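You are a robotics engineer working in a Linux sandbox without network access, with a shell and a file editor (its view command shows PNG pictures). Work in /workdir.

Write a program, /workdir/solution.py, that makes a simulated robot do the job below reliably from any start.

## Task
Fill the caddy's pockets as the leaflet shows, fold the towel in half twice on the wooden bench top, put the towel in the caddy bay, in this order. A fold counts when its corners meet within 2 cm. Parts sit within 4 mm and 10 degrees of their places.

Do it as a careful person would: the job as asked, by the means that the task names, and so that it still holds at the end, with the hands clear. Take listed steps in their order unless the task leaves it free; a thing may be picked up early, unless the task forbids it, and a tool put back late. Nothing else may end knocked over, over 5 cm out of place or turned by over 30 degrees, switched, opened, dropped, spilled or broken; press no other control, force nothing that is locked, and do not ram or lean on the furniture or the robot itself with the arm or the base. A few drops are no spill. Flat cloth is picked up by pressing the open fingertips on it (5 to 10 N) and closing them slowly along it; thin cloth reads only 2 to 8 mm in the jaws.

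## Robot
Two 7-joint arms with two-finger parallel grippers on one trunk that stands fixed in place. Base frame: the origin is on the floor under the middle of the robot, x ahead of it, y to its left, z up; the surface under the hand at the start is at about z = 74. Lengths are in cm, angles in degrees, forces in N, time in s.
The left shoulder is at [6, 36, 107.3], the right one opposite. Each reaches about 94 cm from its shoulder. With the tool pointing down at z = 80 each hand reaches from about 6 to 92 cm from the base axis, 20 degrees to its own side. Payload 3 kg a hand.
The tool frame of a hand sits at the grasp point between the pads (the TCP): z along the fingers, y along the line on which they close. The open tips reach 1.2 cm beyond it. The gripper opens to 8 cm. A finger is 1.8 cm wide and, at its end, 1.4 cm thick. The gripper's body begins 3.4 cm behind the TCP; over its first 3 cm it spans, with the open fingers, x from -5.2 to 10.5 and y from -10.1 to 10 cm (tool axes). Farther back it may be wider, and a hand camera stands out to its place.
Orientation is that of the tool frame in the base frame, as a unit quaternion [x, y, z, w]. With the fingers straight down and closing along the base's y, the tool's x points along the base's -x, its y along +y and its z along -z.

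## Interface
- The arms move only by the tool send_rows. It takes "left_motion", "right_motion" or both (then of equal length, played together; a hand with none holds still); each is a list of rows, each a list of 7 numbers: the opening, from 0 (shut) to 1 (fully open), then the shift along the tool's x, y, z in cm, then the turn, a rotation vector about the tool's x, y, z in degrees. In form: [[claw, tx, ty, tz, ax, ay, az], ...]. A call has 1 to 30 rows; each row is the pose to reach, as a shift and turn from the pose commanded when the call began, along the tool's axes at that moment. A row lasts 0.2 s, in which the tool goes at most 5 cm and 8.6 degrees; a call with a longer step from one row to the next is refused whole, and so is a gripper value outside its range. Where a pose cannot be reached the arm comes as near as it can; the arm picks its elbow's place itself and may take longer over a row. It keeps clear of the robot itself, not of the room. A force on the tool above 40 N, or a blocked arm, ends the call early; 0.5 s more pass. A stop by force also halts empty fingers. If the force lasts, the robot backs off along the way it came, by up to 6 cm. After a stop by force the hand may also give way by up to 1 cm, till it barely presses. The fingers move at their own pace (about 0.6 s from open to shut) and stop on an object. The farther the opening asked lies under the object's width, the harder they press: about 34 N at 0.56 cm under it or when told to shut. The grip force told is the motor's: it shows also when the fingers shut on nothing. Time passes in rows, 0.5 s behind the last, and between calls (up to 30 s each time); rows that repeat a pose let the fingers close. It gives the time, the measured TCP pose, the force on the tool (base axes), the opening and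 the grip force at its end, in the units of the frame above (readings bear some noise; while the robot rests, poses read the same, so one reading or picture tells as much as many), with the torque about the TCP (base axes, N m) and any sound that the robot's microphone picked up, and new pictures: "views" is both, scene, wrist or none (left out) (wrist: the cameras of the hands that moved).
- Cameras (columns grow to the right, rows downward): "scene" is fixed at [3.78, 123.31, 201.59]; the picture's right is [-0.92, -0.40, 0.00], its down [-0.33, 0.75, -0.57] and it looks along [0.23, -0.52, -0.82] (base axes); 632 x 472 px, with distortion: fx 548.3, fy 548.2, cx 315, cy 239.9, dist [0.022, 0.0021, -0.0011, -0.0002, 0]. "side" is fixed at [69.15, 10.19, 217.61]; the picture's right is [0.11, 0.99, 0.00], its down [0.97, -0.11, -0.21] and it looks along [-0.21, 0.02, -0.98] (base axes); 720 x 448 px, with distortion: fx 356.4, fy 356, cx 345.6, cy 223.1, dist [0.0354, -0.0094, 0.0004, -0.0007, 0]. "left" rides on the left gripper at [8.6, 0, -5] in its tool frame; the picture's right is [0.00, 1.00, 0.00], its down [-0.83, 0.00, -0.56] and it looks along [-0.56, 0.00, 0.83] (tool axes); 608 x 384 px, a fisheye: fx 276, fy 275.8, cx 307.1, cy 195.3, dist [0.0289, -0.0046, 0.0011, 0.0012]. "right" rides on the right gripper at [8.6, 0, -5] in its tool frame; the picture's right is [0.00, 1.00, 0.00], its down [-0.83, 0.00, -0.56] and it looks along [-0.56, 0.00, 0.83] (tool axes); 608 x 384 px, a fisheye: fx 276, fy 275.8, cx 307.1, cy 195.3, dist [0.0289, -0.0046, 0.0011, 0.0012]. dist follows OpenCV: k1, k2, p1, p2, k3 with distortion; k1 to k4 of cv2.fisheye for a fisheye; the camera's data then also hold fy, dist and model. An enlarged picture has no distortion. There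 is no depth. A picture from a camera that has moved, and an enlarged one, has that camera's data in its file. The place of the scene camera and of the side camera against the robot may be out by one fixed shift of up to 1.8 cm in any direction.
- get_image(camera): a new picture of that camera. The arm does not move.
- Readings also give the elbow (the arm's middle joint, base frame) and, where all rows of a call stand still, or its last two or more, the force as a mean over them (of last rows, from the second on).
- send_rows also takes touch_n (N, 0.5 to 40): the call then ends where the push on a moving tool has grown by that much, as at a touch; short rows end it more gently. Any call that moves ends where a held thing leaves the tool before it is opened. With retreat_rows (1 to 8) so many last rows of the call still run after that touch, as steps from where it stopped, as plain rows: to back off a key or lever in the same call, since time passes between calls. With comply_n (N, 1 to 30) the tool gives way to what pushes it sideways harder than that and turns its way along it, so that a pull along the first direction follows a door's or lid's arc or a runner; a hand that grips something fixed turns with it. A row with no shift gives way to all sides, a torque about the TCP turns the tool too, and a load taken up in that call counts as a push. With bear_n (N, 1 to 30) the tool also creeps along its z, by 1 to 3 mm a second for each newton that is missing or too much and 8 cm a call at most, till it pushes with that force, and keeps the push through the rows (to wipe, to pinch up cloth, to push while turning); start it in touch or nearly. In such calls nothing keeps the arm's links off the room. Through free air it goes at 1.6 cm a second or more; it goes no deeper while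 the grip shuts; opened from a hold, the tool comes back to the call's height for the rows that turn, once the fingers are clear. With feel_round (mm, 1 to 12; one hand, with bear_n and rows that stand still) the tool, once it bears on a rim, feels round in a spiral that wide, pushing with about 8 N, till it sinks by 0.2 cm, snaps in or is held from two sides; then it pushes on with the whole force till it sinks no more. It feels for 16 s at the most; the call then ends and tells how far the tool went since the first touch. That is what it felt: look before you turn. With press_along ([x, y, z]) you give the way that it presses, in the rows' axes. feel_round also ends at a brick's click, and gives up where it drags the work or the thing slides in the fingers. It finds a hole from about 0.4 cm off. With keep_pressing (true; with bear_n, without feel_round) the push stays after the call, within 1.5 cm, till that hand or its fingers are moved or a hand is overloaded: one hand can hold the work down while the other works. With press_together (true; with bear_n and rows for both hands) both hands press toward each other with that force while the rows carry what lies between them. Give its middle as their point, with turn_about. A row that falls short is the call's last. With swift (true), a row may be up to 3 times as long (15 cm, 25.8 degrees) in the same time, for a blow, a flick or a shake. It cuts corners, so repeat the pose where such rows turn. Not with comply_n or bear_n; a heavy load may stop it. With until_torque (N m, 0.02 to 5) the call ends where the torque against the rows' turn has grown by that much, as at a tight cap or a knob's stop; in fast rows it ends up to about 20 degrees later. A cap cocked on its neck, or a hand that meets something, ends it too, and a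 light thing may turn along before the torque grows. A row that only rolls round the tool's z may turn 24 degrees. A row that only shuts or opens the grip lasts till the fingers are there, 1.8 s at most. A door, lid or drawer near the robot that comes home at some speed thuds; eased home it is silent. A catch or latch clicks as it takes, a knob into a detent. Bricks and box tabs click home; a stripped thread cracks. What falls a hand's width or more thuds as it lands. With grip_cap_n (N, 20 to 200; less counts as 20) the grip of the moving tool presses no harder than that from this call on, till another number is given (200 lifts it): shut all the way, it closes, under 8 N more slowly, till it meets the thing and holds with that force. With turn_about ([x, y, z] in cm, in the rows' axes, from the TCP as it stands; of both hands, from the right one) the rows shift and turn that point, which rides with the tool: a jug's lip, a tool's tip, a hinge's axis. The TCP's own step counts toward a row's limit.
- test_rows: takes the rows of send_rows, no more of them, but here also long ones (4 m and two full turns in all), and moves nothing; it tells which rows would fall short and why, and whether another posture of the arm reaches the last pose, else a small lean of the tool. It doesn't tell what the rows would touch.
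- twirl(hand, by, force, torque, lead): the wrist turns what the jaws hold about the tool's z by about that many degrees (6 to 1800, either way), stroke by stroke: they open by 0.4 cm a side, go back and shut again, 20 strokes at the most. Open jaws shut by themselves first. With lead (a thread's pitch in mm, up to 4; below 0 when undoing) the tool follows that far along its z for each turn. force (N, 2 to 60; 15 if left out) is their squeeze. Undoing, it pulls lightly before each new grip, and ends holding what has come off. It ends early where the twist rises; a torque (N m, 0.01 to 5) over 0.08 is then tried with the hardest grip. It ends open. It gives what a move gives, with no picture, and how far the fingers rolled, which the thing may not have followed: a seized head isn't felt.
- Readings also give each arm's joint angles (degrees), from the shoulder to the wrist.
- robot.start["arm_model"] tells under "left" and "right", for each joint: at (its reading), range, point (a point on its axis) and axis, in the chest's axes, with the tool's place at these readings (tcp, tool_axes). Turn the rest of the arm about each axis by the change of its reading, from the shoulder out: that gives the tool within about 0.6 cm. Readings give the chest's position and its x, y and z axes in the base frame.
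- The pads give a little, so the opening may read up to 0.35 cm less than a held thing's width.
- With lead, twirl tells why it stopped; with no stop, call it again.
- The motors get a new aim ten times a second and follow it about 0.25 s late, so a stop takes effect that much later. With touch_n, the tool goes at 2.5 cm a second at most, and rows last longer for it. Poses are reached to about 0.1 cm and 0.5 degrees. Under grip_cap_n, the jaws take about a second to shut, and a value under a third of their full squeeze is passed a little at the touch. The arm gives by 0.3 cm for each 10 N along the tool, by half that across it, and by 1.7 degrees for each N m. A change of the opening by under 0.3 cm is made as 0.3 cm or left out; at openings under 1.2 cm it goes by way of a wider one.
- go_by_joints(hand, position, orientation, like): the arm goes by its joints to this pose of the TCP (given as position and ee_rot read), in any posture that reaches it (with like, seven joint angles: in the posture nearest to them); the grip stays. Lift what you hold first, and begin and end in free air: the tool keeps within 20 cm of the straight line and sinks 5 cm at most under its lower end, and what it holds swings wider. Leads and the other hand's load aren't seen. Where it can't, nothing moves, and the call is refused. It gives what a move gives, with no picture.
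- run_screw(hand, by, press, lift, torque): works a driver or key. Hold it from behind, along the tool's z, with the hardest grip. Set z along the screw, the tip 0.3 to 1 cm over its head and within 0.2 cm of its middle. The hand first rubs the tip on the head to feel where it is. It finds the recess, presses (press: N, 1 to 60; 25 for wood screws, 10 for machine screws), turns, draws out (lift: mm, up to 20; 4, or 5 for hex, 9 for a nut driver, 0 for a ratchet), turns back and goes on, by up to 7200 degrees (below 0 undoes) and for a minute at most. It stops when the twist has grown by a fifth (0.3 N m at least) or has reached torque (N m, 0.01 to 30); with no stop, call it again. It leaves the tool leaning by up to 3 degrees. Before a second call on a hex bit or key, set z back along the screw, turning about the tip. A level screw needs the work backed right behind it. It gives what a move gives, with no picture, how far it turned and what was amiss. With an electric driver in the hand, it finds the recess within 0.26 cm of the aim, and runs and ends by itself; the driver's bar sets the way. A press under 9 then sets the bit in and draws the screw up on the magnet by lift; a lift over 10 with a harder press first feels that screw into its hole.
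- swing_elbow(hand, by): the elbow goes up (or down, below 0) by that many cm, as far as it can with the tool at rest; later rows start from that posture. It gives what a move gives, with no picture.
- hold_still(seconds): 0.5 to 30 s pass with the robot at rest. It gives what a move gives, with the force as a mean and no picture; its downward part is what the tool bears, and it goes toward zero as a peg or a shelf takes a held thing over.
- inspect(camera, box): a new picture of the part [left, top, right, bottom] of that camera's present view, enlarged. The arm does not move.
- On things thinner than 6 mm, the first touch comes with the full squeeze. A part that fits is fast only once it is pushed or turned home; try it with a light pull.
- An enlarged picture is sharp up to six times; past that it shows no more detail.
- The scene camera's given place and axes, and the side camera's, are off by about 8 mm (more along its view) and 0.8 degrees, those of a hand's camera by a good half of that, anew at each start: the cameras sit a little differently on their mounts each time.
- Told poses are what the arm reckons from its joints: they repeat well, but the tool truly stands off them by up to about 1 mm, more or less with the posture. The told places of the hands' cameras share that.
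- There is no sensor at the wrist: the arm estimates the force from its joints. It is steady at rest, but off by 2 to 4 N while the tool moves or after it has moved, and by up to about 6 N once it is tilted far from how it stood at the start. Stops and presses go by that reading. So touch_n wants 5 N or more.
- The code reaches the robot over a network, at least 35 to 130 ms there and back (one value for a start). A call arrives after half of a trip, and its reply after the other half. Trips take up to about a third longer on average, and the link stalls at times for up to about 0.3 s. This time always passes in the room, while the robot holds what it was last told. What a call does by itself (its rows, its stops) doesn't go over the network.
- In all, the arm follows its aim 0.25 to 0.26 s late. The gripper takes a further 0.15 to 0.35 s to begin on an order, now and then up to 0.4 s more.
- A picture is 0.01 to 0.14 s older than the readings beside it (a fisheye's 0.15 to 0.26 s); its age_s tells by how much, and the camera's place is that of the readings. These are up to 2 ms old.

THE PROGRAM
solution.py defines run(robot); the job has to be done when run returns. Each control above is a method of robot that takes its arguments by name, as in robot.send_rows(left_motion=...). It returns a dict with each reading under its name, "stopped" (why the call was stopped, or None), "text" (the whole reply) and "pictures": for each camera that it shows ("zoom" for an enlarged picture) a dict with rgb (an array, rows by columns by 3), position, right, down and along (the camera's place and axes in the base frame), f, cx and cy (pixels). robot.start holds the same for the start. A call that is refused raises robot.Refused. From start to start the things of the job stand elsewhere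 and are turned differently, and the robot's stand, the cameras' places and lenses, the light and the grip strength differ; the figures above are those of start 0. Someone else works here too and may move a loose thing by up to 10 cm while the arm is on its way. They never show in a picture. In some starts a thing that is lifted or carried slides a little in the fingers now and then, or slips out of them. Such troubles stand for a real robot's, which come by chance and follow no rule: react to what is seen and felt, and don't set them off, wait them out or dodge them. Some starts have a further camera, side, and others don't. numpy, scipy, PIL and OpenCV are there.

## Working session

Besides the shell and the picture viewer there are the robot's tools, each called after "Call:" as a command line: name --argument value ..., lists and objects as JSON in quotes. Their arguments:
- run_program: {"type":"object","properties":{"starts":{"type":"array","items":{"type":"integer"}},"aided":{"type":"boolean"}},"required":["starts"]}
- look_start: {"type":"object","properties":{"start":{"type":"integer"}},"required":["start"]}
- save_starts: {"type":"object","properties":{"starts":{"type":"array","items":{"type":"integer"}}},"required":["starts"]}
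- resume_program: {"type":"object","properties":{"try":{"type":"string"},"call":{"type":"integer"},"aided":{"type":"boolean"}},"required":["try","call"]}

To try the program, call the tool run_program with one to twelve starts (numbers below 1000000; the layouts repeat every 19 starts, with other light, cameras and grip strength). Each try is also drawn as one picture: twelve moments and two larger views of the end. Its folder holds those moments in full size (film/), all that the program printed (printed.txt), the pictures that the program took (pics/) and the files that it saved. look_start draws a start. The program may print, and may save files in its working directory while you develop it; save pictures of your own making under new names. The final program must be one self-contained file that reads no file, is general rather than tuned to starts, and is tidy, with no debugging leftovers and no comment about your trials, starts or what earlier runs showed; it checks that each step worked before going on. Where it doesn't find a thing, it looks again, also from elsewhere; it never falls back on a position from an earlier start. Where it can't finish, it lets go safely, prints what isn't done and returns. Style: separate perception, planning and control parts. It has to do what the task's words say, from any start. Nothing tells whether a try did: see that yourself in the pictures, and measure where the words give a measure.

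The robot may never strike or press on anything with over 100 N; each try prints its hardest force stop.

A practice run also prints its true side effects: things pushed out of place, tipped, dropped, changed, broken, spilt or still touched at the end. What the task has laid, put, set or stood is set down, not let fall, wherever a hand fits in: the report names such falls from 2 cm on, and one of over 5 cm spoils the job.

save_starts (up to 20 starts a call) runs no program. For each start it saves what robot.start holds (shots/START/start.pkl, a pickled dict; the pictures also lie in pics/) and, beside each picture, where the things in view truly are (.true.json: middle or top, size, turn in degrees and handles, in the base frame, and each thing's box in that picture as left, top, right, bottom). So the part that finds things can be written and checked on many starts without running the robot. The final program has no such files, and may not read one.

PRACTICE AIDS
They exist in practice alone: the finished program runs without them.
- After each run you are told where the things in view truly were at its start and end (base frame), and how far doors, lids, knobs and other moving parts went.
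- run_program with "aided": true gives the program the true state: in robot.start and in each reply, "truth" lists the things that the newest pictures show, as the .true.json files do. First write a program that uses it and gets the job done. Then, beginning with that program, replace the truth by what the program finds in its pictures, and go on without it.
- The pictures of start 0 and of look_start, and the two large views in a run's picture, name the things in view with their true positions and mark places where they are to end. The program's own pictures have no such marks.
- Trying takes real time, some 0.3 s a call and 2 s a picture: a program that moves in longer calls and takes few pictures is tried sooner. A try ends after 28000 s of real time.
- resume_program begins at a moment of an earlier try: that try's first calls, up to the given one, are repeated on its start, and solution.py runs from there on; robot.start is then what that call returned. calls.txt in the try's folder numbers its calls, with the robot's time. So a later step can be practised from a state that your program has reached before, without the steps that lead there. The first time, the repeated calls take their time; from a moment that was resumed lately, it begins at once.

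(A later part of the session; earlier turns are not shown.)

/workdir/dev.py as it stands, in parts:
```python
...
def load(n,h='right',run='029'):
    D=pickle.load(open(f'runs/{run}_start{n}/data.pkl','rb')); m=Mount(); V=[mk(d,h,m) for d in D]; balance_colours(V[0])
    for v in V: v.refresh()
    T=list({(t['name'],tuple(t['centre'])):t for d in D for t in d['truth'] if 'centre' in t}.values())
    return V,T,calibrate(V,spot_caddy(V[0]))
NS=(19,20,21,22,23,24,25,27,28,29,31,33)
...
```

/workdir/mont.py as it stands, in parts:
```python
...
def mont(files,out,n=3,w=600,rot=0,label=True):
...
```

```bash
cd /workdir; cat src/c_view.py src/d_find.py
```

```text
# ======================================================================================
# Perception: pictures, colours and outlines
# ======================================================================================

WOOD_RGB = vec(215, 192, 140)       # pictures are balanced so that the bench shows this colour


def ramp(value, low, high):
    return np.clip((value - low) / (high - low), 0, 1)


def colour_map(rgb, name):
    """How much each pixel looks like a colour class, from 0 to 1."""
    r, g, b = np.moveaxis(rgb, -1, 0)
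    top = rgb.max(-1)
    scale = top + 20
    chroma = (top - rgb.min(-1)) / scale
    if name == 'green':
        return ramp((g - np.maximum(r, b)) / scale, 0.04, 0.24)
    if name == 'blue':
        return ramp((b - r) / scale, 0.18, 0.42) * ramp((b - g) / scale, 0.08, 0.2) * ramp((g - r) / scale, -0.02, 0.06)
    if name == 'purple':
        return ramp((b - g) / scale, 0.1, 0.35) * ramp((r - g) / scale, 0.02, 0.1)
    if name == 'yellow':
        return ramp((g - b) / (g + 20), 0.36, 0.52) * ramp(g / (r + 1), 0.68, 0.78) * ramp(g / (r + 1), 1.25, 1.1)
    if name == 'red':
        return ramp((r - g) / scale, 0.3, 0.55) * ramp((g - b) / scale, 0.12, 0.05) * ramp((r - b) / scale, 0.2, 0.4)
    if name == 'orange':
        return ramp((r - g) / scale, 0.2, 0.42) * ramp((g - b) / scale, 0.04, 0.1)
    if name == 'foam':
        return ramp(top, 170, 100) * ramp((r - b) / scale, 0.45, 0.15)
    if name == 'black':
        return ramp(top, 85, 45) * ramp(chroma, 0.5, 0.35)
    if name == 'white':
        return ramp(top, 90, 140) * ramp(chroma, 0.25, 0.14) * ramp((r - b) / scale, -0.05, 0.0)
    if name == 'grey':
        return ramp(top, 80, 110) * ramp(chroma, 0.25, 0.12)
    raise KeyError(name)


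def sample(image, uv):
    """Bilinear lookup at pixel positions of any shape; zero outside the picture."""
    flat = np.asarray(uv, np.float32).reshape(-1, 2)
    spare = -len(flat) % 1024
    grid = np.vstack([flat, np.zeros((spare + 1024, 2), np.float32)]).reshape(-1, 1024, 2)
    values = cv2.remap(image, grid, None, cv2.INTER_LINEAR)
    return values.reshape(-1, *image.shape[2:])[:len(flat)].reshape(*np.shape(uv)[:-1], *image.shape[2:])


@dataclass
class Mount:
    """What has been learnt about a hand camera: its true seat and its colour balance."""
    error: np.ndarray = field(default_factory=lambda: np.zeros(6))
    gain: np.ndarray = field(default_factory=lambda: np.ones(3))


class View:
    """A hand camera's picture, with the geometry that ties it to the base frame."""

    def __init__(self, picture, mount, tool, opening):
        self.raw, self.mount, self.tool, self.opening = picture['rgb'], mount, tool, opening
        u, _, vt = np.linalg.svd(np.array([picture['right'], picture['down'], picture['along']]).T)
        self.told = Pose(picture['position'], u @ vt)
        self.centre = vec(picture['cx'], picture['cy'])
        self.focal = vec(picture['f'], picture.get('fy', picture['f']))
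        self.fisheye = picture['dist'] if picture.get('model') == 'fisheye' else None
        self.refresh()

    def refresh(self):
        """Take over the mount's present calibration."""
        self.pose = self.told.nudged(self.mount.error)
        self.rgb = cv2.GaussianBlur((self.raw * self.mount.gain).astype(np.float32), (0, 0), 0.6)
        self.maps = {}

    def _bend(self, angle):
        return angle * np.polyval([*self.fisheye[::-1], 1], angle * angle)

    def project(self, points, pose=None):
        pose = pose or self.pose
        local = (np.asarray(points, float) - pose.p) @ pose.R
        xy, z = local[..., :2], local[..., 2:]
        if self.fisheye is None:
            return self.centre + self.focal * xy / np.maximum(z, 1e-3)
        radius = np.sqrt((xy * xy).sum(-1, keepdims=True)) + 1e-9
        return self.centre + self.focal * xy / radius * self._bend(np.minimum(np.arctan2(radius, z), 1.5))

    def rays(self, uv):
        xy = (np.asarray(uv, float) - self.centre) / self.focal
        if self.fisheye is None:
            return unit(np.concatenate([xy, np.ones_like(xy[..., :1])], -1)) @ self.pose.R.T
        radius = np.linalg.norm(xy, axis=-1, keepdims=True) + 1e-9
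        angles = np.linspace(0, 1.5, 300)
        angle = np.interp(radius, self._bend(angles), angles)
        return np.concatenate([xy / radius * np.sin(angle), np.cos(angle)], -1) @ self.pose.R.T

    def on_plane(self, uv, z):
        rays = self.rays(uv)
        return self.pose.p + rays * (z - self.pose.p[2]) / np.minimum(rays[..., 2:], -1e-3)

    def pixels_per_cm(self, point):
        return self.focal[0] / np.linalg.norm(point - self.pose.p)

    def colour(self, name):
        if name not in self.maps:
            self.maps[name] = colour_map(self.rgb, name).astype(np.float32) * self.clear
        return self.maps[name]

    @property
    def clear(self):
        """1 where the picture shows the room, 0 where it shows the hand or lies outside the lens."""
        if 'clear' not in self.maps:
            rows, cols = self.raw.shape[:2]
            uv = np.stack(np.meshgrid(np.arange(1.5, cols, 4), np.arange(1.5, rows, 4)), -1)
            rays = self.rays(uv) @ self.tool.R
            eye = self.tool.inv()(self.pose.p)
            hidden = np.zeros(uv.shape[:2], bool)
            for low, high in hand_boxes(self.opening)[:7]:
                near, far = (low - 0.15 - eye) / rays, (high + 0.15 - eye) / rays
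                enter, leave = np.minimum(near, far).max(-1), np.maximum(near, far).min(-1)
                hidden |= (enter < leave) & (leave > 0)
            if self.fisheye is not None:
                hidden |= np.linalg.norm(uv - self.centre, axis=-1) > 0.485 * cols
            self.maps['clear'] = 1 - cv2.resize(hidden.astype(np.float32), (cols, rows))
        return self.maps['clear']


def balance_colours(view):
    """Set the camera's gains from the wooden bench, which fills much of the view."""
    r, g, b = np.moveaxis(view.raw.astype(float) + 1, -1, 0)
    wood = (r > 120) & (abs(g / r - 0.9) < 0.08) & (abs(b / g - 0.76) < 0.12) & (view.clear > 0.5)
    if wood.sum() > 2000:
        view.mount.gain = WOOD_RGB / np.median(view.raw[wood], axis=0)
        view.refresh()


def outline(solid, pose, view, spacing):
    """Points along a solid's outline (model frame), their pixels and the outward normals there."""
    corners = pose(solid.corners)
    sight = unit(corners.mean(0) - view.pose.p)
    if solid.facing is not None and pose.R @ solid.facing @ sight > -0.15:
        return None
    across = unit(np.cross(sight, view.pose.R[:, 1]))
    local = (corners - view.pose.p) @ np.array([across, np.cross(across, sight), sight]).T
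    if local[:, 2].min() < 1:
        return None
    ring = solid.corners[cv2.convexHull((local[:, :2] / local[:, 2:]).astype(np.float32), returnPoints=False)[:, 0]]
    edges = np.roll(ring, -1, 0) - ring
    lengths = np.linalg.norm(np.cross(edges @ pose.R.T, sight), axis=1) + 1e-9
    ends = np.cumsum(lengths)
    along = np.arange(spacing / 2, ends[-1], spacing)
    index = np.searchsorted(ends, along)
    points = ring[index] + edges[index] * (1 - (ends[index] - along) / lengths[index])[:, None]
    eye, directions = pose.inv()(view.pose.p), edges[index]
    for end in solid.covered:
        # A band shows the near half of its rim at the end that faces the camera.
        level, near = end * (end * ring[:, 2]).max(), unit(eye * (1, 1, 0))
        rim = (abs(points[:, 2] - level) < 1e-6) & (end * (eye[2] - level) > 0) & (points @ near < 0)
        points[rim] -= 2 * np.outer(points[rim] @ near, near)
        directions[rim] -= 2 * np.outer(directions[rim] @ near, near)
    if solid.depth:
        # A recess shows the far edges of its floor, cut off by the near edges of its rim.
        outward = np.cross(edges, Z)
        outward *= np.sign((outward * (ring - ring.mean(0))).sum(1, keepdims=True))
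        far = (outward[index] * (points - eye)).sum(1) > 0
        points[far, 2] -= solid.depth
        other_end = points + (eye - points) * (np.where(far, 1, -1) * solid.depth / (eye[2] - points[:, 2]))[:, None]
        seen = (other_end @ outward.T < (ring * outward).sum(1)).all(1)
        points, directions = points[seen], directions[seen]
    uv = view.project(pose(points))
    tangent = unit(view.project(pose(points + 0.01 * directions)) - uv)
    normal = tangent[:, ::-1] * (1, -1)
    return points, uv, normal * np.sign(cv2.contourArea(view.project(pose(ring)).astype(np.float32), True))


def find_edges(view, colour, uv, normal, reach):
    """Along each normal, the offset (pixels) at which the colour class ends, and how clearly it does."""
    step = max(reach / 12, 0.5)
    width = max(int(2.0 / step), 2)
    count = int(reach / step) + 1
    offsets = np.arange(-count - width, count + width + 1) * step
    line = uv[:, None] + normal[:, None] * offsets[:, None]
    kernel = np.r_[np.ones(width), 0, -np.ones(width)] / width
    response = ndimage.correlate1d(sample(view.colour(colour), line), kernel)[:, width:-width]
    response *= ndimage.minimum_filter1d(sample(view.clear, line), 2 * width + 1)[:, width:-width] > 0.9
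    offsets = offsets[width:-width]
    best = np.argmax(response * (1 - 0.4 * (offsets / offsets[-1]) ** 2), axis=1)
    contrast = response[np.arange(len(uv)), best] * (best > 0) * (best < len(offsets) - 1)
    # The class boundary is only near the true edge: settle on the steepest change of colour.
    fine = np.arange(-2.5, 2.6, 0.5) * max(step, 1.0)
    colours = sample(view.rgb, uv[:, None] + normal[:, None] * (offsets[best, None] + fine)[..., None])
    change = unit(colours[:, -1] - colours[:, 0])
    slope = np.maximum(np.einsum('ijk,ik->ij', np.diff(colours, axis=1), change), 0) ** 2 + 1e-9
    return offsets[best] + slope @ (fine[1:] + fine[:-1]) / 2 / slope.sum(1), contrast


def match_outlines(solids, pose, view, reach, spacing):
    """Pair a model's outlines with colour edges: (model points, normals, edge pixels, contrasts)."""
    found = []
    pixels = max(reach * view.pixels_per_cm(pose.p), 2.5)
    for solid in solids:
        drawn = outline(solid, pose, view, spacing) if solid.colour else None
        if drawn is not None and len(drawn[0]):
            points, uv, normal = drawn
            offset, contrast = find_edges(view, solid.colour, uv, normal, pixels)
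            keep = contrast > 0.3
            found.append((points[keep], normal[keep], (uv + normal * offset[:, None])[keep], contrast[keep]))
    empty = (np.zeros((0, 3)), np.zeros((0, 2)), np.zeros((0, 2)), np.zeros(0))
    return [np.concatenate(column) for column in zip(empty, *found)]


def fit_outlines(solids, state, unknowns, views, reaches, spacing, prior):
    """Move a model till its outlines lie on the pictures' colour edges.

    state(x) gives the model's pose and the cameras' poses for a parameter vector x; prior(x) gives
    further residuals, in pixels. The search for edges narrows through the given reaches (cm).
    """
    x = np.zeros(unknowns)
    for reach in reaches:
        pose, cameras = state(x)
        for view, camera in zip(views, cameras):
            view.pose = camera
        matches = [match_outlines(solids, pose, view, reach, spacing) for view in views]
        contrast = np.concatenate([m[3] for m in matches])
        scale = np.concatenate([np.full(len(m[0]), max(0.3 * reach * v.pixels_per_cm(pose.p), 0.6))
                                for m, v in zip(matches, views)])

        def misfit(x):
            pose, cameras = state(x)
            return np.concatenate([((v.project(pose(m[0]), c) - m[2]) * m[1]).sum(1)
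                                   for m, v, c in zip(matches, views, cameras)] + [prior(x)])

        error = misfit(x)
        slope = np.array([(misfit(x + 1e-4 * e) - error) / 1e-4 for e in np.eye(len(x))]).T
        step, weight = np.zeros(len(x)), np.ones(len(error))
        for _ in range(4):
            left = (error + slope @ step)[:len(scale)]
            weight[:len(scale)] = contrast / (1 + (left / scale) ** 2) * np.minimum(1, 1.5 / scale) ** 2
            step = -np.linalg.solve(slope.T * weight @ slope + 1e-6 * np.eye(len(x)), slope.T * weight @ error)
        x = x + step
    return x


def outline_score(solids, pose, views, reach=0.2, spacing=0.3):
    """How much of a model's outline (cm, summed over the views) lies on edges, and how much is in view."""
    matched = shown = 0.0
    for view in views:
        pixels = max(reach * view.pixels_per_cm(pose.p), 1.5)
        for solid in solids:
            drawn = outline(solid, pose, view, spacing)
            if drawn is None or not len(drawn[0]):
                continue
            _, uv, normal = drawn
            clear = sample(view.clear, uv)
            if solid.colour:
                offset, contrast = find_edges(view, solid.colour, uv, normal, 2 * pixels)
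                fit = ramp(contrast, 0.15, 0.5) * np.exp(-0.5 * (offset / pixels) ** 2)
            else:
                line = uv[:, None] + normal[:, None] * np.arange(-2.0, 3.0)[:, None] * min(pixels / 2, 1.5)
                colours = sample(view.rgb, line)
                fit = ramp(np.linalg.norm(colours[:, 2:] - colours[:, :-2], axis=2).max(1), 15, 45)
            matched += spacing * fit @ clear
            shown += spacing * clear.sum()
    return matched, shown


# ======================================================================================
# Perception: the caddy and the parts
# ======================================================================================

PART_COLOURS = ('green', 'purple', 'yellow', 'red', 'blue')


@dataclass(eq=False)
class Part:
    kind: Kind
    pose: Pose
    sunk: float = 0.0           # how deep it stands in a hole
    quality: float = 0.0        # the share of its outline that the pictures bear out

    @property
    def solids(self):
        return self.kind.above(self.sunk)

    @property
    def centre(self):
        return self.pose(self.kind.middle)

    @property
    def tilt(self):
        return angle_between(self.pose.R[:, 2], Z)


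def slid(pose, x, pivot):
    """A pose shifted by x[:2] in the level plane and turned by x[2] (radians) about an upright axis."""
    spin = turn(Z, np.degrees(x[2]))
    return Pose(pivot + spin @ (pose.p - pivot) + (x[0], x[1], 0), spin @ pose.R)


def top_view(view, image, xs, ys, z):
    """An image resampled on a level grid: rows follow x and columns follow y."""
    grid = np.stack(np.meshgrid(xs, ys, [z], indexing='ij'), -1)[:, :, 0]
    return sample(image, view.project(grid))


def spot_caddy(view):
    """A first pose of the caddy from one picture taken from above, or None."""
    step = 0.4
    xs, ys = np.arange(20, 85, step), np.arange(-50, 70, step)
    orange, foam = (top_view(view, view.colour(c), xs, ys, TABLE + CADDY_RIM) > 0.5 for c in ('orange', 'foam'))
    labels, count = ndimage.label(ndimage.binary_closing(orange, iterations=2))
    if not count:
        return None
    cells = np.argwhere(labels == 1 + np.argmax(np.bincount(labels.ravel())[1:]))
    if len(cells) * step ** 2 < 250:
        return None
    middle, _, angle = cv2.minAreaRect((cells * step + (xs[0], ys[0])).astype(np.float32))
    strip = np.stack(np.meshgrid(np.arange(-13, 14), np.arange(-13, -6), [0]), -1).reshape(-1, 3)

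    def foam_share(pose):
        return sample(np.float32(foam), (pose(strip)[:, 1::-1] - (ys[0], xs[0])) / step).mean()

    return max((Pose((*middle, TABLE), turn(Z, angle + quarter)) for quarter in (0, 90, 180, 270)), key=foam_share)


def calibrate(views, caddy):
    """Find the camera's true seat on its mount, and the caddy's pose, from the caddy's outlines."""
    mount = views[0].mount

    def state(x):
        return slid(caddy, x, caddy.p), [v.told.nudged(x[3:]) for v in views]

    def prior(x):
        return x[3:] / (0.5, 0.5, 0.5, 0.01, 0.01, 0.01)

    rough = fit_outlines(CADDY, state, 9, views, (3, 2.5, 2, 1.5, 1, 0.7, 0.5), 0.6, prior)
    x = rough + fit_outlines(CADDY + POCKET_FLOORS, lambda x: state(rough + x), 9, views,
                             (0.4, 0.3, 0.25, 0.2), 0.4, lambda x: prior(rough + x))
    mount.error = x[3:]
    for view in views:
        view.refresh()
    return state(x)[0]


def refit_caddy(views, caddy, reaches=(0.6, 0.4, 0.25, 0.2)):
    """The caddy's pose brought up to date, and the share of its outline that the views bear out."""
    cameras = [v.pose for v in views]
    x = fit_outlines(CADDY + POCKET_FLOORS, lambda x: (slid(caddy, x, caddy.p), cameras), 3, views,
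                     reaches, 0.3, lambda x: x * (2, 2, 30))
    caddy = slid(caddy, x, caddy.p)
    matched, shown = outline_score(CADDY, caddy, views)
    return caddy, matched / max(shown, 1.0)


def region(view, points):
    """A mask of the pixels within the convex outline of some points."""
    mask = np.zeros(view.raw.shape[:2], np.float32)
    return cv2.fillConvexPoly(mask, cv2.convexHull(view.project(points).round().astype(np.int32)), 1.0)


def evidence(view, colour, caddy):
    """Per pixel: 1 for a part's own colour, 0 where something else may hide it, below 0 for the background."""
    own, unsure = view.colour(colour), np.max([view.colour(c) for c in PART_COLOURS], axis=0)
    if colour == 'black':
        # The foam and the floor under the bench are dark as well; against the foam, bright metal tells.
        foam = region(view, caddy([(x, y, FOAM_TOP) for x in range(-15, 16, 5) for y in (-14.2, -5.8)]))
        rows, cols = own.shape
        uv = np.stack(np.meshgrid(np.arange(0, cols, 4), np.arange(0, rows, 4)), -1)
        bench = cv2.resize(np.float32(view.on_plane(uv, TABLE)[..., 0] > BENCH_EDGE), (cols, rows))
        unsure = np.max([unsure, own, view.colour('grey')], axis=0)
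        own = np.where(foam > 0, view.colour('grey'), own * bench)
    return own - 0.7 * (view.clear - np.maximum(unsure, own))


def vote_for_places(views, colours, caddy, low, high, step=0.5):
    """For each colour, the points in space that most views show in that colour, best first."""
    axes = [np.arange(a, b, step) for a, b in zip(low, high)]
    grid = np.stack(np.meshgrid(*axes, indexing='ij'), -1)
    votes = {c: np.zeros(grid.shape[:3], np.float32) for c in colours}
    for view in views:
        uv = view.project(grid)
        for colour in colours:
            votes[colour] += sample(evidence(view, colour, caddy), uv)
    places = {}
    for colour, volume in votes.items():
        volume = ndimage.gaussian_filter(volume, 0.5 / step)
        places[colour] = []
        while len(places[colour]) < 6 and volume.max() > 0.7:
            peak = np.unravel_index(np.argmax(volume), volume.shape)
            near = np.linalg.norm(grid - grid[peak], axis=-1)
            labels, _ = ndimage.label((volume > 0.7 * volume[peak]) & (near < 7))
            blob = labels == labels[peak]
            places[colour].append(grid[blob].mean(0))
            volume[ndimage.binary_dilation(blob, iterations=3) | (near < 1.5)] = 0
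    return places


def resting_turns(kind):
    """Orientations in which a part may be met: standing, leaning or lying."""
    if kind.round:
        tips = [(turn(X, 45), 360), (turn(X, 90), 360)]
        return [np.eye(3)] + [turn(Z, a) @ tip for tip, span in tips for a in range(0, span, 30)]
    tips = [(np.eye(3), 180), (turn(X, 35), 360), (turn(X, 90), 360), (turn(Y, 90), 360), (turn(Y, 35), 360)]
    return [turn(Z, a) @ tip for tip, span in tips for a in range(0, span, 30)]


def fit_freely(part, views, reaches, spacing=0.4):
    middle, cameras = Pose(part.kind.middle), [v.pose for v in views]

    def placed(x):
        return (part.pose @ middle).nudged(x) @ middle.inv()

    x = fit_outlines(part.solids, lambda x: (placed(x), cameras), 6, views, reaches, spacing,
                     lambda x: x * (0.5, 0.5, 0.5, 1.5, 1.5, 1.5))
    return replace(part, pose=placed(x))


def fit_level(part, views, reaches, spacing=0.3):
    """Fit a part that keeps its height and tilt."""
    pivot, cameras = part.centre, [v.pose for v in views]
    x = fit_outlines(part.solids, lambda x: (slid(part.pose, x, pivot), cameras), 3, views, reaches, spacing,
                     lambda x: x * (0.5, 0.5, 2))
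    return replace(part, pose=slid(part.pose, x, pivot))


def settled(part):
    """The ways in which a nearly level part may rest: exactly level, on a surface or in a hole."""
    kind, up = part.kind, part.pose.R.T @ Z
    level = [Z, -Z, unit(up * (1, 1, 0))] if kind.round else [Z, -Z, X, -X, Y, -Y]
    nearest = max(level, key=lambda axis: axis @ up)
    lean = angle_between(nearest, up)
    if lean > 20:
        return []
    R = part.pose.R @ turn(np.cross(nearest, up), lean)
    pose = Pose(part.centre - R @ kind.middle, R)
    rests = [(0.0, 0.0), (CADDY_FLOOR, 0.0), (BOARD_TOP, 0.0), (FOAM_TOP, 0.0)]
    if nearest[2] > 0.5:
        rests += [(CADDY_FLOOR, FOAM_TOP - CADDY_FLOOR)] + [(BOARD_TOP, BLOCK_TOP - BOARD_TOP)] * (kind is CELL)
    foot = pose(kind.corners)[:, 2].min() - TABLE
    return [Part(kind, pose.shifted(Z * (height - foot)), sunk) for height, sunk in rests
            if height - 0.7 < foot < height + sunk + 0.7]


def mark_score(kind, pose, views):
    """Positive where the pictures show the part's mark in its place, negative where it is missing."""
    mark, total = kind.mark, 0.0
    if mark is None:
        return total
    frame, (rows, cols) = pose @ mark.frame, mark.pattern.shape
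    spare = 2
    u, v = np.meshgrid((np.arange(-spare, cols + spare) + 0.5) / cols - 0.5,
                       0.5 - (np.arange(-spare, rows + spare) + 0.5) / rows)
    points = frame(np.stack([u * mark.size[0], v * mark.size[1], 0 * u], -1))
    pattern = cv2.GaussianBlur(mark.pattern, (0, 0), 0.7)
    for view in views:
        facing = frame.R[:, 2] @ unit(view.pose.p - frame.p)
        uv = view.project(points)
        if facing < 0.3 or sample(view.clear, uv).min() < 0.5:
            continue
        rgb = sample(view.rgb, uv)
        if colour_map(rgb, kind.colour).mean() < 0.2:
            continue        # something stands before it
        match = cv2.matchTemplate(rgb[..., 1] + rgb[..., 0], pattern, cv2.TM_CCOEFF_NORMED).max()
        strength = ramp((rgb[..., 1] + rgb[..., 0]).std() / rgb[..., :2].mean(), 0.08, 0.2)
        total += (match * strength - 0.3) * facing * min(view.pixels_per_cm(frame.p) / 10, 3)
    return total


def likeness(part, views):
    """How well the pictures bear a part out, with its outlines and its mark."""
    under = max(TABLE - 0.3 - part.pose(part.kind.corners)[:, 2].min(), 0)
    upside_down = part.pose.R[2, 2] < -0.5
    return (outline_score(part.solids, part.pose, views)[0] + 20 * mark_score(part.kind, part.pose, views)
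            - 20 * under - 6 * upside_down)


def lookalikes(part):
    """The poses of a part that have nearly the same outline."""
    kind = part.kind
    spins = [0] if kind.round else [0, 180]
    tips = [0, 90, 180, 270] if kind in (FUSES, SERVO) else [0, 180]
    pivot = Pose(kind.solids[0].corners.mean(0))
    return [Part(kind, part.pose @ pivot @ Pose(R=turn(Y, tip) @ turn(Z, spin)) @ pivot.inv())
            for tip in tips for spin in spins]


def polish(part, views):
    """Settle which way round a roughly placed part is and what it rests on, and fit it finely."""
    ranked = []
    for other in lookalikes(part):
        other = fit_freely(other, views, (0.5, 0.3, 0.2))
        ranked.append((likeness(other, views), other))
    ranked.sort(key=lambda entry: -entry[0])
    for _, other in ranked[:3]:
        for level in settled(other):
            level = fit_level(level, views, (0.8, 0.4, 0.2))
            ranked.append((likeness(level, views) + 0.06 * abs(ranked[0][0]), level))
    return rated(max(ranked, key=lambda entry: entry[0])[1], views)


def rated(part, views):
    matched, shown = outline_score([s for s in part.solids[:2] if s.colour], part.pose, views)
    return replace(part, quality=matched / max(shown, 8.0))


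def fit_part(kind, place, views):
    """The part of this kind whose main colour lies about a place."""
    anchor = kind.solids[0].corners.mean(0)
    parts = [Part(kind, Pose(place - R @ anchor, R)) for R in resting_turns(kind)]
    for reaches, spacing, keep in (((1.2, 0.8), 0.8, 8), ((0.8, 0.5, 0.3), 0.5, 1)):
        parts = [fit_freely(part, views, reaches, spacing) for part in parts]
        parts.sort(key=lambda part: -outline_score(kind.solids[:2], part.pose, views, reaches[-1] / 2, spacing)[0])
        parts = parts[:keep]
    return polish(parts[0], views)


def find_parts(views, wanted, caddy, low, high):
    """Look for the wanted kinds of parts within a box of space."""
    places = vote_for_places(views, {kind.colour for kind in wanted}, caddy, low, high)
    parts = []
    for kind in dict.fromkeys(wanted):
        found, count = [], wanted.count(kind)
        for place in places[kind.colour]:
            if sum(part.quality > 0.5 for part in found) == count:
                break
            part = fit_part(kind, place, views)
            if part.quality > 0.35 and all(np.linalg.norm(part.centre - p.centre) > 1.8 for p in found):
                found.append(part)
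        parts += sorted(found, key=lambda part: -part.quality)[:count]
    return parts
```

```bash
cd /workdir; cat dev.py t11.py ex.py kin.py cam.py mont.py; cat solution.py; ls runs | head -80
```

```text
import glob
for f in sorted(glob.glob('/workdir/src/*.py')): exec(compile(open(f).read(),f,'exec'))
from mont import mont
KN={'spare servo':SERVO,'grease pot':POT,'fuse case':FUSES,'spare motor':MOTOR,'purple cell':CELL,'battery pack':BATTERY}
def mk(d,h,m): return View(d['pictures'][h],m,Pose(d[h+'_position'],Rotation.from_quat(d[h+'_ee_rot']).as_matrix()),d[h+'_width'])
def draw(v,items,k=1,col=(0,255,255)):
    im=cv2.resize(v.raw,None,fx=k,fy=k,interpolation=cv2.INTER_CUBIC)
    for solids,pose in items:
        for s in solids:
            o=outline(s,pose,v,.15)
            if o is not None:
                for u in o[1]: cv2.circle(im,tuple(np.round((u+.5)*k-.5).astype(int)),0,col,-1)
    return im
def load(n,h='right',run='029'):
    D=pickle.load(open(f'runs/{run}_start{n}/data.pkl','rb')); m=Mount(); V=[mk(d,h,m) for d in D]; balance_colours(V[0])
    for v in V: v.refresh()
    T=list({(t['name'],tuple(t['centre'])):t for d in D for t in d['truth'] if 'centre' in t}.values())
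    return V,T,calibrate(V,spot_caddy(V[0]))
NS=(19,20,21,22,23,24,25,27,28,29,31,33)
def compare(parts,T):
    o=[]
    for p in parts:
        c=p.pose((p.kind.corners.min(0)+p.kind.corners.max(0))/2); t=min((t for t in T if KN.get(t['name']) is p.kind),key=lambda t:np.linalg.norm(c-t['centre']))
        o.append(f"{p.kind.name[:4]} e{np.linalg.norm(c-t['centre']):.2f} q{p.quality:.2f}"+(f" T{p.tilt:.0f}/{t['tilt']}" if t['tilt'] or p.tilt>1 else '')+(f" y{wrap(heading(p.pose.R[:,0])-t['yaw']):.0f}" if not p.kind.round else ''))
    return '; '.join(o)
from dev import *
import sys
for n in map(int,sys.argv[1:]):
    V,T,caddy=load(n); t=time.time()
    parts=find_parts(V,[k for k,_,_ in POCKETS],caddy,(29,caddy.p[1]-45,74.3),(76,caddy.p[1]-8,83))
    print(n,caddy.p[:2],f'{time.time()-t:.0f}s',len(parts),compare(parts,T))
    pickle.dump([(p.kind.name,p.pose.p,p.pose.R) for p in parts],open(f'v/p{n}.pkl','wb'))
import numpy as np, pickle, time, os, sys, re
from scipy.spatial.transform import Rotation as Rot
from PIL import Image
np.set_printoptions(precision=2,suppress=True,linewidth=200)
DOWN=Rot.from_quat([0,1,0,0])
def ry(a): return Rot.from_euler('y',a,degrees=True)
def rz(a): return Rot.from_euler('z',a,degrees=True)
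def rx(a): return Rot.from_euler('x',a,degrees=True)
T0=time.time()
def L(*a):
    with open('log.txt','a') as f: print(f'[{time.time()-T0:.0f}]',*a,file=f)
def start_no(): return int(re.findall(r'start(\d+)',os.getcwd())[-1])
class X:
    def __init__(s,robot):
        s.robot=robot; s.r=robot.start; s.g={h:(1.0 if s.r[h+'_width']>7.5 else 0.0 if s.r[h+'_grip_force']>5 else s.r[h+'_width']/8) for h in('left','right')}
    def pose(s,h): return np.array(s.r[h+'_position'],float),Rot.from_quat(s.r[h+'_ee_rot'])
    def log(s,hs,tag=''):
        r=s.r
        L(tag,r['time_s'],(r['stopped'] or '')[:70],*[f"{h[0]} {r[h+'_position']} F{r.get(h+'_mean force',r[h+'_wrist_force'])} w{r[h+'_width']} g{r[h+'_grip_force']}" for h in hs])
        t=[l for l in r['text'].split('\n') if l and not re.match(r'(time_s|left_|right_|chest|truth|pictures|left joints allow|right joints allow|stops so far)',l)]
        if t: L('   TEXT',' | '.join(t)[:400])
    def path(s,P,v=4.5,w=8,hold=0,**k):
        """P: hand -> list of (p,R,g)"""
        hs=list(P); cur={h:(*s.pose(h),s.g[h]) for h in hs}; seq={h:[] for h in hs}
        for i in range(len(P[hs[0]])):
            n=1; tg={}
            for h in hs:
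                p,R,g=P[h][i]; p0,R0,g0=cur[h]
                tg[h]=(p0 if p is None else np.array(p,float),R0 if R is None else R,g0 if g is None else g)
                n=max(n,int(np.ceil(max(np.linalg.norm(tg[h][0]-p0)/v,np.degrees((R0.inv()*tg[h][1]).magnitude())/w))))
            for h in hs:
                p,R,g=tg[h]; p0,R0,g0=cur[h]; rv=(R0.inv()*R).as_rotvec()
                seq[h]+=[(p0+(p-p0)*j/n,R0*Rot.from_rotvec(rv*j/n),g) for j in range(1,n+1)]
                cur[h]=tg[h]
        for h in hs: seq[h]+=[seq[h][-1]]*hold
        N=len(seq[hs[0]]); views=k.pop('views',None)
        for a in range(0,N,30):
            m={}
            for h in hs:
                p0,R0=s.pose(h)
                m[h+'_motion']=[[float(g),*map(float,R0.inv().apply(p-p0)),*map(float,(R0.inv()*R).as_rotvec(degrees=True))] for p,R,g in seq[h][a:a+30]]
                s.g[h]=m[h+'_motion'][-1][0]
            if views and a+30>=N: m['views']=views
            s.r=s.robot.send_rows(**m,**k); s.log(hs)
            if s.r['stopped']: break
        return s.r
    def move(s,h,p=None,R=None,g=None,**k): return s.path({h:[(p,R,g)]},**k)
    def rows(s,h,m,**k):
        s.r=s.robot.send_rows(**{h+'_motion':[list(map(float,x)) for x in m]},**k); s.g[h]=m[-1][0]; s.log([h],'rows'); return s.r
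    def zoom(s,c,b):
        return s.robot.inspect(camera=c,box=[int(round(x)) for x in b])['pictures']['zoom']
    def zoom_at(s,h,P,half):
        p,R=s.pose(h); c=p+R.apply([8.6,0,-5]); d=R.inv().apply(np.array(P)-c)
        x=d[1];y=-.829*d[0]-.559*d[2];z=-.559*d[0]+.829*d[2]
        r=np.hypot(x,y); th=np.arctan2(r,z); u=307+276*th*x/r; v=195+276*th*y/r
        return s.zoom(h,[max(u-half,0),max(v-half,0),min(u+half,607),min(v+half,383)])
    def towel(s,r=None):
        t=[t for t in (r or s.r)['truth'] if t['name']=='towel']
        if t: L('towel',t[0]['own_corners'],t[0]['lies_open'],t[0]['top_z']); return t[0]
def pinch(x,h,p,R,w=5.6,F=7,n=12,views=None):
    g=w/8
    x.move(h,[p[0],p[1],85],R,g=g)
    x.move(h,[p[0],p[1],76.5],R,v=3)
    x.move(h,[p[0],p[1],75.5],R,v=1)
    x.rows(h,[[g,0,0,0,0,0,0]]*3+[[g*(1-i/n),0,0,0,0,0,0] for i in range(1,n+1)]+[[0,0,0,0,0,0,0]]*1,bear_n=F,**({'views':views} if views else {}))
def next_exp():
    import fcntl
    with open('/workdir/queue.txt','r+') as f:
        fcntl.flock(f,fcntl.LOCK_EX); n=int(f.read()); f.seek(0); f.write(str(n+1)); f.truncate()
    L('EXP',n); return n
def sweep(x,h,pin,d,w,F=7,n=8,keep=1.0,yawflip=False,views=None):
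    """inner finger face at pin; outer finger w further along d; keep=1: inner finger stays"""
    d=np.array([d[0],d[1],0.]); d/=np.linalg.norm(d); yaw=(np.degrees(np.arctan2(d[1],d[0]))-90+90)%180-90+(180 if yawflip else 0)
    R=rz(yaw)*DOWN; s=np.sign(R.apply([0,1,0])@d); p=np.array([pin[0],pin[1],0])+d*w/2; g=w/8
    x.move(h,[p[0],p[1],83],R,g=g)
    x.move(h,[p[0],p[1],76.6],R,v=3)
    x.move(h,[p[0],p[1],75.4],R,v=0.6)
    x.rows(h,[[g,0,0,0,0,0,0]]*3+[[g*(1-i/n),0,-s*keep*w/2*i/n,0,0,0,0] for i in range(1,n+1)]+[[0,0,-s*keep*w/2,0,0,0,0]]*1,bear_n=F,**({'views':views} if views else {}))
def U(v):
    v=np.array([v[0],v[1],0.]); return v/np.linalg.norm(v)
def sw(x,jobs,F=7,n=7):
    """jobs: hand -> (edge point, outward dir, depth, margin, yaw hint)"""
    A={}
    for h,(e,d,dep,mar,hint) in jobs.items():
        d=U(d); yaw=np.degrees(np.arctan2(d[1],d[0]))-90; yaw=hint+(yaw-hint+90)%180-90
        R=rz(yaw)*DOWN; w=dep+mar; p=np.array([e[0],e[1],0])+d*(mar-w/2); A[h]=(p,R,w,np.sign(R.apply([0,1,0])@d),yaw)
    x.path({h:[(a[0]+[0,0,85],a[1],a[2]/8)] for h,a in A.items()})
    x.path({h:[(a[0]+[0,0,76.6],a[1],None)] for h,a in A.items()},v=3)
    x.path({h:[(a[0]+[0,0,75.45],a[1],None)] for h,a in A.items()},v=.6)
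    m={h+'_motion':[[float(v) for v in r] for r in [[w/8,0,0,0,0,0,0]]*3+[[w/8*(1-i/n),0,-s*w/2*i/n,0,0,0,0] for i in range(1,n+1)]+[[0,0,-s*w/2,0,0,0,0]]] for h,(p,R,w,s,_) in A.items()}
    x.r=x.robot.send_rows(**m,bear_n=F); x.log(list(A),'sweep')
    for h in A: x.g[h]=0
    if x.r['stopped']: x.path({h:[(None,None,0)] for h in A},hold=2)
    return {h:a[4] for h,a in A.items()}
def release(x,dirs,w=4.5,up=8):
    x.path({h:[(x.pose(h)[0]+np.array(d)*w/2*i/4,None,w/8*i/4) for i in range(1,5)] for h,d in dirs.items()},hold=1)
    x.path({h:[(x.pose(h)[0]+[0,0,up],None,None)] for h in dirs},v=2.5)
def sw1(x,h,e,d,dep=3.3,mar=1,hint=0,thick=0,F=7,n=7,z=75.45):
    d=U(d); yaw=np.degrees(np.arctan2(d[1],d[0]))-90; yaw=hint+(yaw-hint+90)%180-90
    w=dep+mar; R=Rot.from_rotvec(np.cross([0,0,1],d)*np.arctan2(thick,w))*rz(yaw)*DOWN; p=np.array([e[0],e[1],0])+d*(mar-w/2)
    x.move(h,p+[0,0,85],R,w/8); x.move(h,p+[0,0,77.2+thick/2],R,v=3); x.move(h,p+[0,0,z+thick/2],R,v=.6)
    t=R.inv().apply(-d*w/2-[0,0,thick/2])
    x.rows(h,[[w/8,0,0,0,0,0,0]]*3+[[w/8*(1-i/n),*(t*i/n),0,0,0] for i in range(1,n+1)]+[[0,*t,0,0,0]],bear_n=F)
    if x.r['stopped']: x.move(h,g=0,hold=2)
    return yaw
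def slide(x,h,p,yaw,D,turn=0,w=7,F=6,z=74):
    R=rz(yaw)*DOWN; g=w/8
    x.move(h,[p[0],p[1],84],R,g); x.move(h,[p[0],p[1],z+3.5],R,v=3); x.move(h,[p[0],p[1],z+1.65],R,v=.6)
    x.rows(h,[[g,0,0,0,0,0,0]]*4,bear_n=F)
    n=int(max(np.linalg.norm(D)/1.2,abs(turn)/5,2))+1; k=(n+29)//30; n=(n+k-1)//k
    for _ in range(k):
        t=x.pose(h)[1].inv().apply([D[0]/k,D[1]/k,0])
        x.rows(h,[[g,*(t*i/n),0,0,-turn/k*i/n] for i in range(1,n+1)],bear_n=F)
    x.move(h,x.pose(h)[0]+[0,0,8],v=2)
import numpy as np, pickle
from scipy.spatial.transform import Rotation as Rot
from scipy.optimize import least_squares
d=pickle.load(open('/workdir/shots/0/start.pkl','rb')); M=d['arm_model']; C=np.array(d['chest position'])
def fk(h,q):
    m=M[h]; R=np.eye(3); t=np.zeros(3); pts=[]
    for a,p,ax,qq in zip(m['at'],m['point'],m['axis'],q):
        p=np.array(p); pts.append(R@p+t+C); r=Rot.from_rotvec(np.radians(qq-a)*np.array(ax)/np.linalg.norm(ax)).as_matrix()
        t=R@(p-r@p)+t; R=R@r
    return R@m['tcp']+t+C, R@np.array(m['tool_axes']).T, np.array(pts)
def ik(h,p,R,q0=None):
    m=M[h]; lo,hi=np.array(m['range']).T; q0=np.clip(m['at'] if q0 is None else q0,lo+1,hi-1)
    def f(q):
        a,b,_=fk(h,q); return np.r_[a-p,Rot.from_matrix(R.as_matrix().T@b).as_rotvec()*20,(q[2]-0)*1e-3]
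    s=least_squares(f,q0,bounds=(lo,hi)); return s.x,np.linalg.norm(s.fun[:6])
import numpy as np, cv2, json, pickle
from PIL import Image
def load(f):
    c=json.load(open(f[:-4]+'.json')); c={k:(np.array(v) if isinstance(v,list) else v) for k,v in c.items()}; c['rgb']=np.array(Image.open(f).convert('RGB')); return c
def proj(c,P):
    d=np.asarray(P,float)-c['position']; x=d@c['right'];y=d@c['down'];z=d@c['along']; m=c.get('model'); k=c.get('dist')
    if m=='fisheye':
        r=np.hypot(x,y)+1e-9; t=np.arctan2(r,z); t=t*(1+k[0]*t**2+k[1]*t**4+k[2]*t**6+k[3]*t**8); a,b=t*x/r,t*y/r
    else:
        a,b=x/z,y/z
        if m:
            r=a*a+b*b; s=1+k[0]*r+k[1]*r*r; a,b=a*s+2*k[2]*a*b+k[3]*(r+2*a*a),b*s+k[2]*(r+2*b*b)+2*k[3]*a*b
    return np.stack([c['cx']+c['f']*a,c['cy']+c.get('fy',c['f'])*b],-1)
def ortho(c,x0,x1,y0,y1,z,s=10):
    """top view: far (+x) up, left (+y) left"""
    X,Y=np.meshgrid(np.arange(x1,x0,-1/s),np.arange(y1,y0,-1/s),indexing='ij')
    uv=proj(c,np.stack([X,Y,X*0+z],-1)).astype(np.float32)
    return cv2.remap(c['rgb'],uv[...,0],uv[...,1],cv2.INTER_LINEAR)
import sys,glob
from PIL import Image, ImageDraw
def mont(files,out,n=3,w=600,rot=0,label=True):
    ims=[]
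    for f in files:
        im=Image.open(f).convert('RGB') if isinstance(f,str) else Image.fromarray(f)
        if rot: im=im.rotate(rot,expand=True)
        im=im.resize((w,int(im.height*w/im.width)),Image.LANCZOS)
        if label and isinstance(f,str): ImageDraw.Draw(im).text((3,3),f.split('/')[-1][:-4],fill=(255,0,255),font_size=16)
        ims.append(im)
    h=max(i.height for i in ims); m=(len(ims)+n-1)//n
    M=Image.new('RGB',(w*min(n,len(ims)),h*m))
    for i,im in enumerate(ims): M.paste(im,((i%n)*w,(i//n)*h))
    M.save(out,quality=90)
if __name__=='__main__':
    mont(sys.argv[5:],sys.argv[1],int(sys.argv[2]),int(sys.argv[3]),int(sys.argv[4]))
import sys; sys.path.insert(0,'/workdir')
from ex import *
def run(robot):
    x=X(robot); x.move('right',[45,-30,95],DOWN)
    def test(P,full=False):
        p0,R0=x.pose('right')
        m=[[1.,*map(float,R0.inv().apply(np.array(p)-p0)),*map(float,(R0.inv()*R).as_rotvec(degrees=True))] for p,R in P]
        t=time.time()
        try: r=robot.test_rows(right_motion=m)
        except Exception as e: L('EXC',repr(e)); return '?'
        if full: L(round(time.time()-t,2),{k:v for k,v in r.items() if k not in('truth','pictures')})
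        return r['text']
    test([([50,-30,90],DOWN)],1); test([([50,-30,90],DOWN),([110,-30,90],DOWN),([50,-30,90],DOWN)],1); test([([50,-30,90],rz(-80)*DOWN),([50,-30,90],rz(-160)*DOWN)],1)
    R={}
    for px,py in((36,-32),(45,-32),(52,-32),(45,-42),(50,-15),(62,-32)):
        for yaw in range(-90,211,30):
            R[px,py,yaw]=test([([px,py,92],rz(yaw/2)*DOWN),([px,py,92],rz(yaw)*DOWN),([px,py,86],rz(yaw)*ry(65)*DOWN),([px,py,78],rz(yaw)*ry(65)*DOWN)])
    pickle.dump(R,open('R.pkl','wb'))
002_start0
003_start0
004_start0
004_start1
004_start2
004_start7
005_start23
005_start4
005_start42
005_start61
005_start80
005_start99
006_start1
006_start15
006_start2
006_start7
007_start1
008_start1
009_start1
010_start1
010_start13
010_start15
010_start2
011_start1
012_start1
013_start1
014_start1
015_start1
016_start1
017_start1
018_start1
019_start1
020_start1
021_start1
022_start1
023_start1
024_start1
025_start1
026_start1
027_start1
028_start1
029_start19
029_start20
029_start21
029_start22
029_start23
029_start24
029_start25
029_start27
029_start28
029_start29
029_start31
029_start33
030_start29
031_start19
```

View /workdir/start0/pics/000_scene.png

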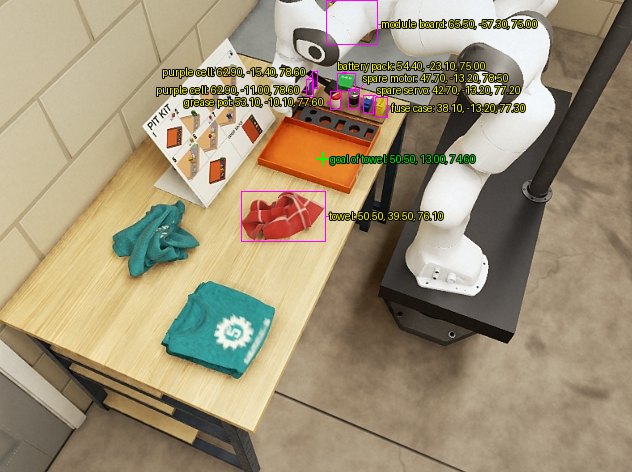

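```bash
cd /workdir; cat tab.py; python tab.py | head -150
```

```text
import json,glob,pickle,sys
def truth(s):
    T={}
    for f in glob.glob(f'shots/{s}/pics/*.true.json'):
        for t in json.load(open(f))['things']:
            T[(t['name'],tuple(t.get('centre',t.get('top'))))]=t
    return list(T.values())
if __name__=='__main__':
  for s in map(int,sys.argv[1:]):
    T=truth(s); d=pickle.load(open(f'shots/{s}/start.pkl','rb'))
    print('==',s,list(d['pictures']),d['left_position'],d['right_position'],d['chest position'],[ (t['name'][:5],t['top'],t['yaw']) for t in T if 'top' in t])
    o=[]
    for t in sorted(T,key=lambda t:t['name']):
        if t['name'] in('spare servo','grease pot','fuse case','spare motor','purple cell','battery pack'):
            o.append(f"{t['name'].split()[-1] if t['name'][0] in 'sp' else t['name'][:4]} {t['centre']} y{t['yaw']:.0f}"+(f" T{t['tilt']}" if t['tilt'] else ''))
    print('; '.join(o))
    for t in T:
        if t['name']=='towel': print('  towel',t['own_corners'],t['lies_open'])
```

```bash
cd /workdir; python tab.py $(seq 0 18) | grep -v towel | sed -e 's/^== \([0-9]*\).*/== \1/' | paste - - 
```

```text
== 0	batt [54.4, -23.1, 75.0] y-175 T90; fuse [38.1, -13.2, 77.3] y-90; grea [53.1, -10.1, 77.6] y-118; cell [62.9, -11.0, 78.6] y-90; cell [62.9, -15.4, 78.6] y-90; motor [47.7, -13.2, 78.5] y-90; servo [42.7, -13.2, 77.2] y-90
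== 1	batt [58.0, -13.2, 78.7] y-90; fuse [33.2, -6.3, 75.1] y42 T89; grea [53.1, -13.2, 77.6] y-90; cell [62.9, -11.0, 78.6] y-90; cell [62.9, -15.4, 78.6] y-90; motor [47.6, -10.3, 78.5] y-105; servo [42.7, -13.2, 77.2] y-90
== 2	batt [54.8, -17.6, 78.7] y-174; fuse [36.4, -13.7, 77.3] y28; grea [56.8, -9.5, 77.6] y35; cell [62.9, -11.0, 78.6] y-90; cell [62.9, -15.4, 78.6] y-90; motor [47.7, -13.2, 78.5] y-90; servo [44.0, -21.8, 75.0] y-19 T90
== 3	batt [57.9, -12.9, 78.7] y-92; fuse [35.1, -20.6, 75.1] y160 T89; grea [52.4, -15.8, 77.6] y5; cell [54.4, -11.1, 78.6] y-104; cell [69.5, -16.7, 75.0] y-93 T90; motor [48.2, -9.2, 78.5] y167; servo [46.2, -16.7, 77.2] y16
== 4	batt [58.9, -16.4, 78.7] y81; fuse [36.0, -17.2, 77.3] y131; grea [53.5, -16.1, 77.6] y-141; cell [47.2, -21.6, 75.0] y-176 T90; cell [69.8, -12.9, 75.1] y-91 T90; motor [47.7, -13.2, 78.5] y-90; servo [42.7, -13.2, 77.2] y-90
== 5	batt [58.0, -13.2, 78.7] y-90; fuse [37.9, -19.7, 76.8] y127 T16; grea [38.2, -9.7, 77.6] y153; cell [62.9, -11.0, 78.6] y-90; cell [62.9, -15.4, 78.6] y-90; motor [48.9, -12.0, 78.5] y73; servo [42.7, -13.2, 77.2] y-90
== 6	batt [47.5, -12.7, 78.7] y-95; fuse [39.9, -21.4, 75.1] y18 T89; grea [59.2, -13.7, 77.6] y-150; cell [58.5, -8.9, 78.6] y-13; cell [54.3, -17.5, 78.6] y-76; motor [69.5, -22.0, 75.8] y43 T90; servo [42.7, -13.2, 77.2] y-90
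== 7	batt [59.1, -13.4, 78.7] y-90; fuse [32.6, -18.9, 75.1] y84 T89; grea [53.1, -13.2, 77.6] y-90; cell [62.9, -11.0, 78.6] y-90; cell [67.8, -24.7, 75.0] y66 T90; motor [36.4, -9.1, 78.5] y101; servo [42.7, -13.2, 77.2] y-90
== 8	batt [59.0, -27.6, 78.7] y101; fuse [38.1, -23.2, 77.3] y-90; grea [53.1, -23.2, 77.6] y-90; cell [62.9, -21.0, 78.6] y-90; cell [53.6, -19.1, 78.6] y79; motor [47.7, -23.2, 78.5] y-90; servo [42.7, -23.2, 77.2] y-90
== 9	batt [68.1, -12.8, 75.0] y-156 T90; fuse [38.1, -3.2, 77.3] y-90; grea [53.1, -3.2, 77.6] y-90; cell [54.4, 3.9, 77.5] y73 T50; cell [49.1, -11.2, 75.0] y-1 T90; motor [47.7, -3.2, 78.5] y-90; servo [42.7, -3.2, 77.2] y-90
== 10	batt [58.0, -13.2, 78.7] y-90; fuse [36.2, -15.5, 77.3] y76; grea [55.8, -21.7, 75.6] y-1 T90; cell [51.6, -6.1, 77.5] y-112 T47; cell [62.9, -15.4, 78.6] y-90; motor [47.7, -13.2, 78.5] y-90; servo [43.5, -20.9, 75.0] y11 T90
== 11	batt [58.0, -13.2, 78.7] y-90; fuse [36.4, -11.2, 77.3] y123; grea [53.1, -13.2, 77.6] y-90; cell [62.9, -11.0, 78.6] y-90; cell [48.1, -9.1, 78.6] y-145; motor [49.6, -23.7, 75.8] y175 T90; servo [42.5, -15.3, 77.2] y-111
== 12	batt [58.0, -13.2, 78.7] y-90; fuse [35.8, -16.2, 77.3] y150; grea [53.1, -13.2, 77.6] y-90; cell [62.9, -11.0, 78.6] y-90; cell [62.9, -15.4, 78.6] y-90; motor [42.5, -14.8, 78.5] y-131; servo [39.8, -6.8, 76.4] y180 T34
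== 13	batt [59.5, -23.0, 75.0] y-15 T90; fuse [37.8, -10.3, 77.3] y-15; grea [52.9, -13.2, 77.6] y-92; cell [62.8, -11.3, 78.6] y-92; cell [47.1, -17.2, 78.6] y81; motor [47.5, -13.0, 78.5] y-92; servo [42.5, -12.8, 77.2] y-92
== 14	batt [58.0, -24.0, 78.7] y-91; fuse [36.7, -25.1, 77.3] y-69; grea [53.1, -23.9, 77.6] y-91; cell [62.9, -21.8, 78.6] y-91; cell [50.7, -16.5, 77.2] y-118 T48; motor [47.7, -23.9, 78.5] y-91; servo [42.7, -23.8, 77.2] y-91
== 15	batt [58.0, -13.2, 78.7] y-90; fuse [35.4, -19.8, 76.8] y-119 T18; grea [53.1, -13.2, 77.6] y-90; cell [37.4, -9.1, 78.6] y-129; cell [62.9, -15.4, 78.6] y-90; motor [47.7, -13.2, 78.5] y-90; servo [42.0, -15.2, 77.2] y78
== 16	batt [53.0, -9.0, 78.7] y-176; fuse [36.6, -11.4, 77.3] y65; grea [53.1, -13.2, 77.6] y-90; cell [62.9, -11.0, 78.6] y-90; cell [55.2, -21.2, 75.0] y0 T90; motor [47.1, -15.7, 78.5] y93; servo [42.7, -13.2, 77.2] y-90
== 17	batt [58.0, -13.2, 78.7] y-90; fuse [36.0, -10.1, 77.3] y-146; grea [53.1, -13.2, 77.6] y-90; cell [47.0, -12.0, 78.6] y-175; cell [47.8, -21.5, 75.1] y1 T90; motor [52.4, -23.9, 75.8] y178 T90; servo [42.7, -13.2, 77.2] y-90
== 18	batt [57.7, -13.3, 78.7] y-91; fuse [32.2, -19.6, 75.1] y-22 T89; grea [52.3, -10.2, 77.6] y83; cell [52.6, -16.9, 78.6] y-178; cell [62.6, -15.6, 78.6] y-91; motor [44.7, -15.4, 78.5] y-124; servo [38.5, -6.8, 76.4] y180 T36
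```

```bash
cd /workdir; cat > t13.py <<'E'
from dev import *
ims=[]
for n in NS:
    D=pickle.load(open(f'runs/029_start{n}/data.pkl','rb'))
    ims.append(D[2]['pictures']['right']['rgb'])
mont(ims,'v/all_r2.jpg',3,608)
E
OMP_NUM_THREADS=1 python t13.py
```

```text
(no output)
```

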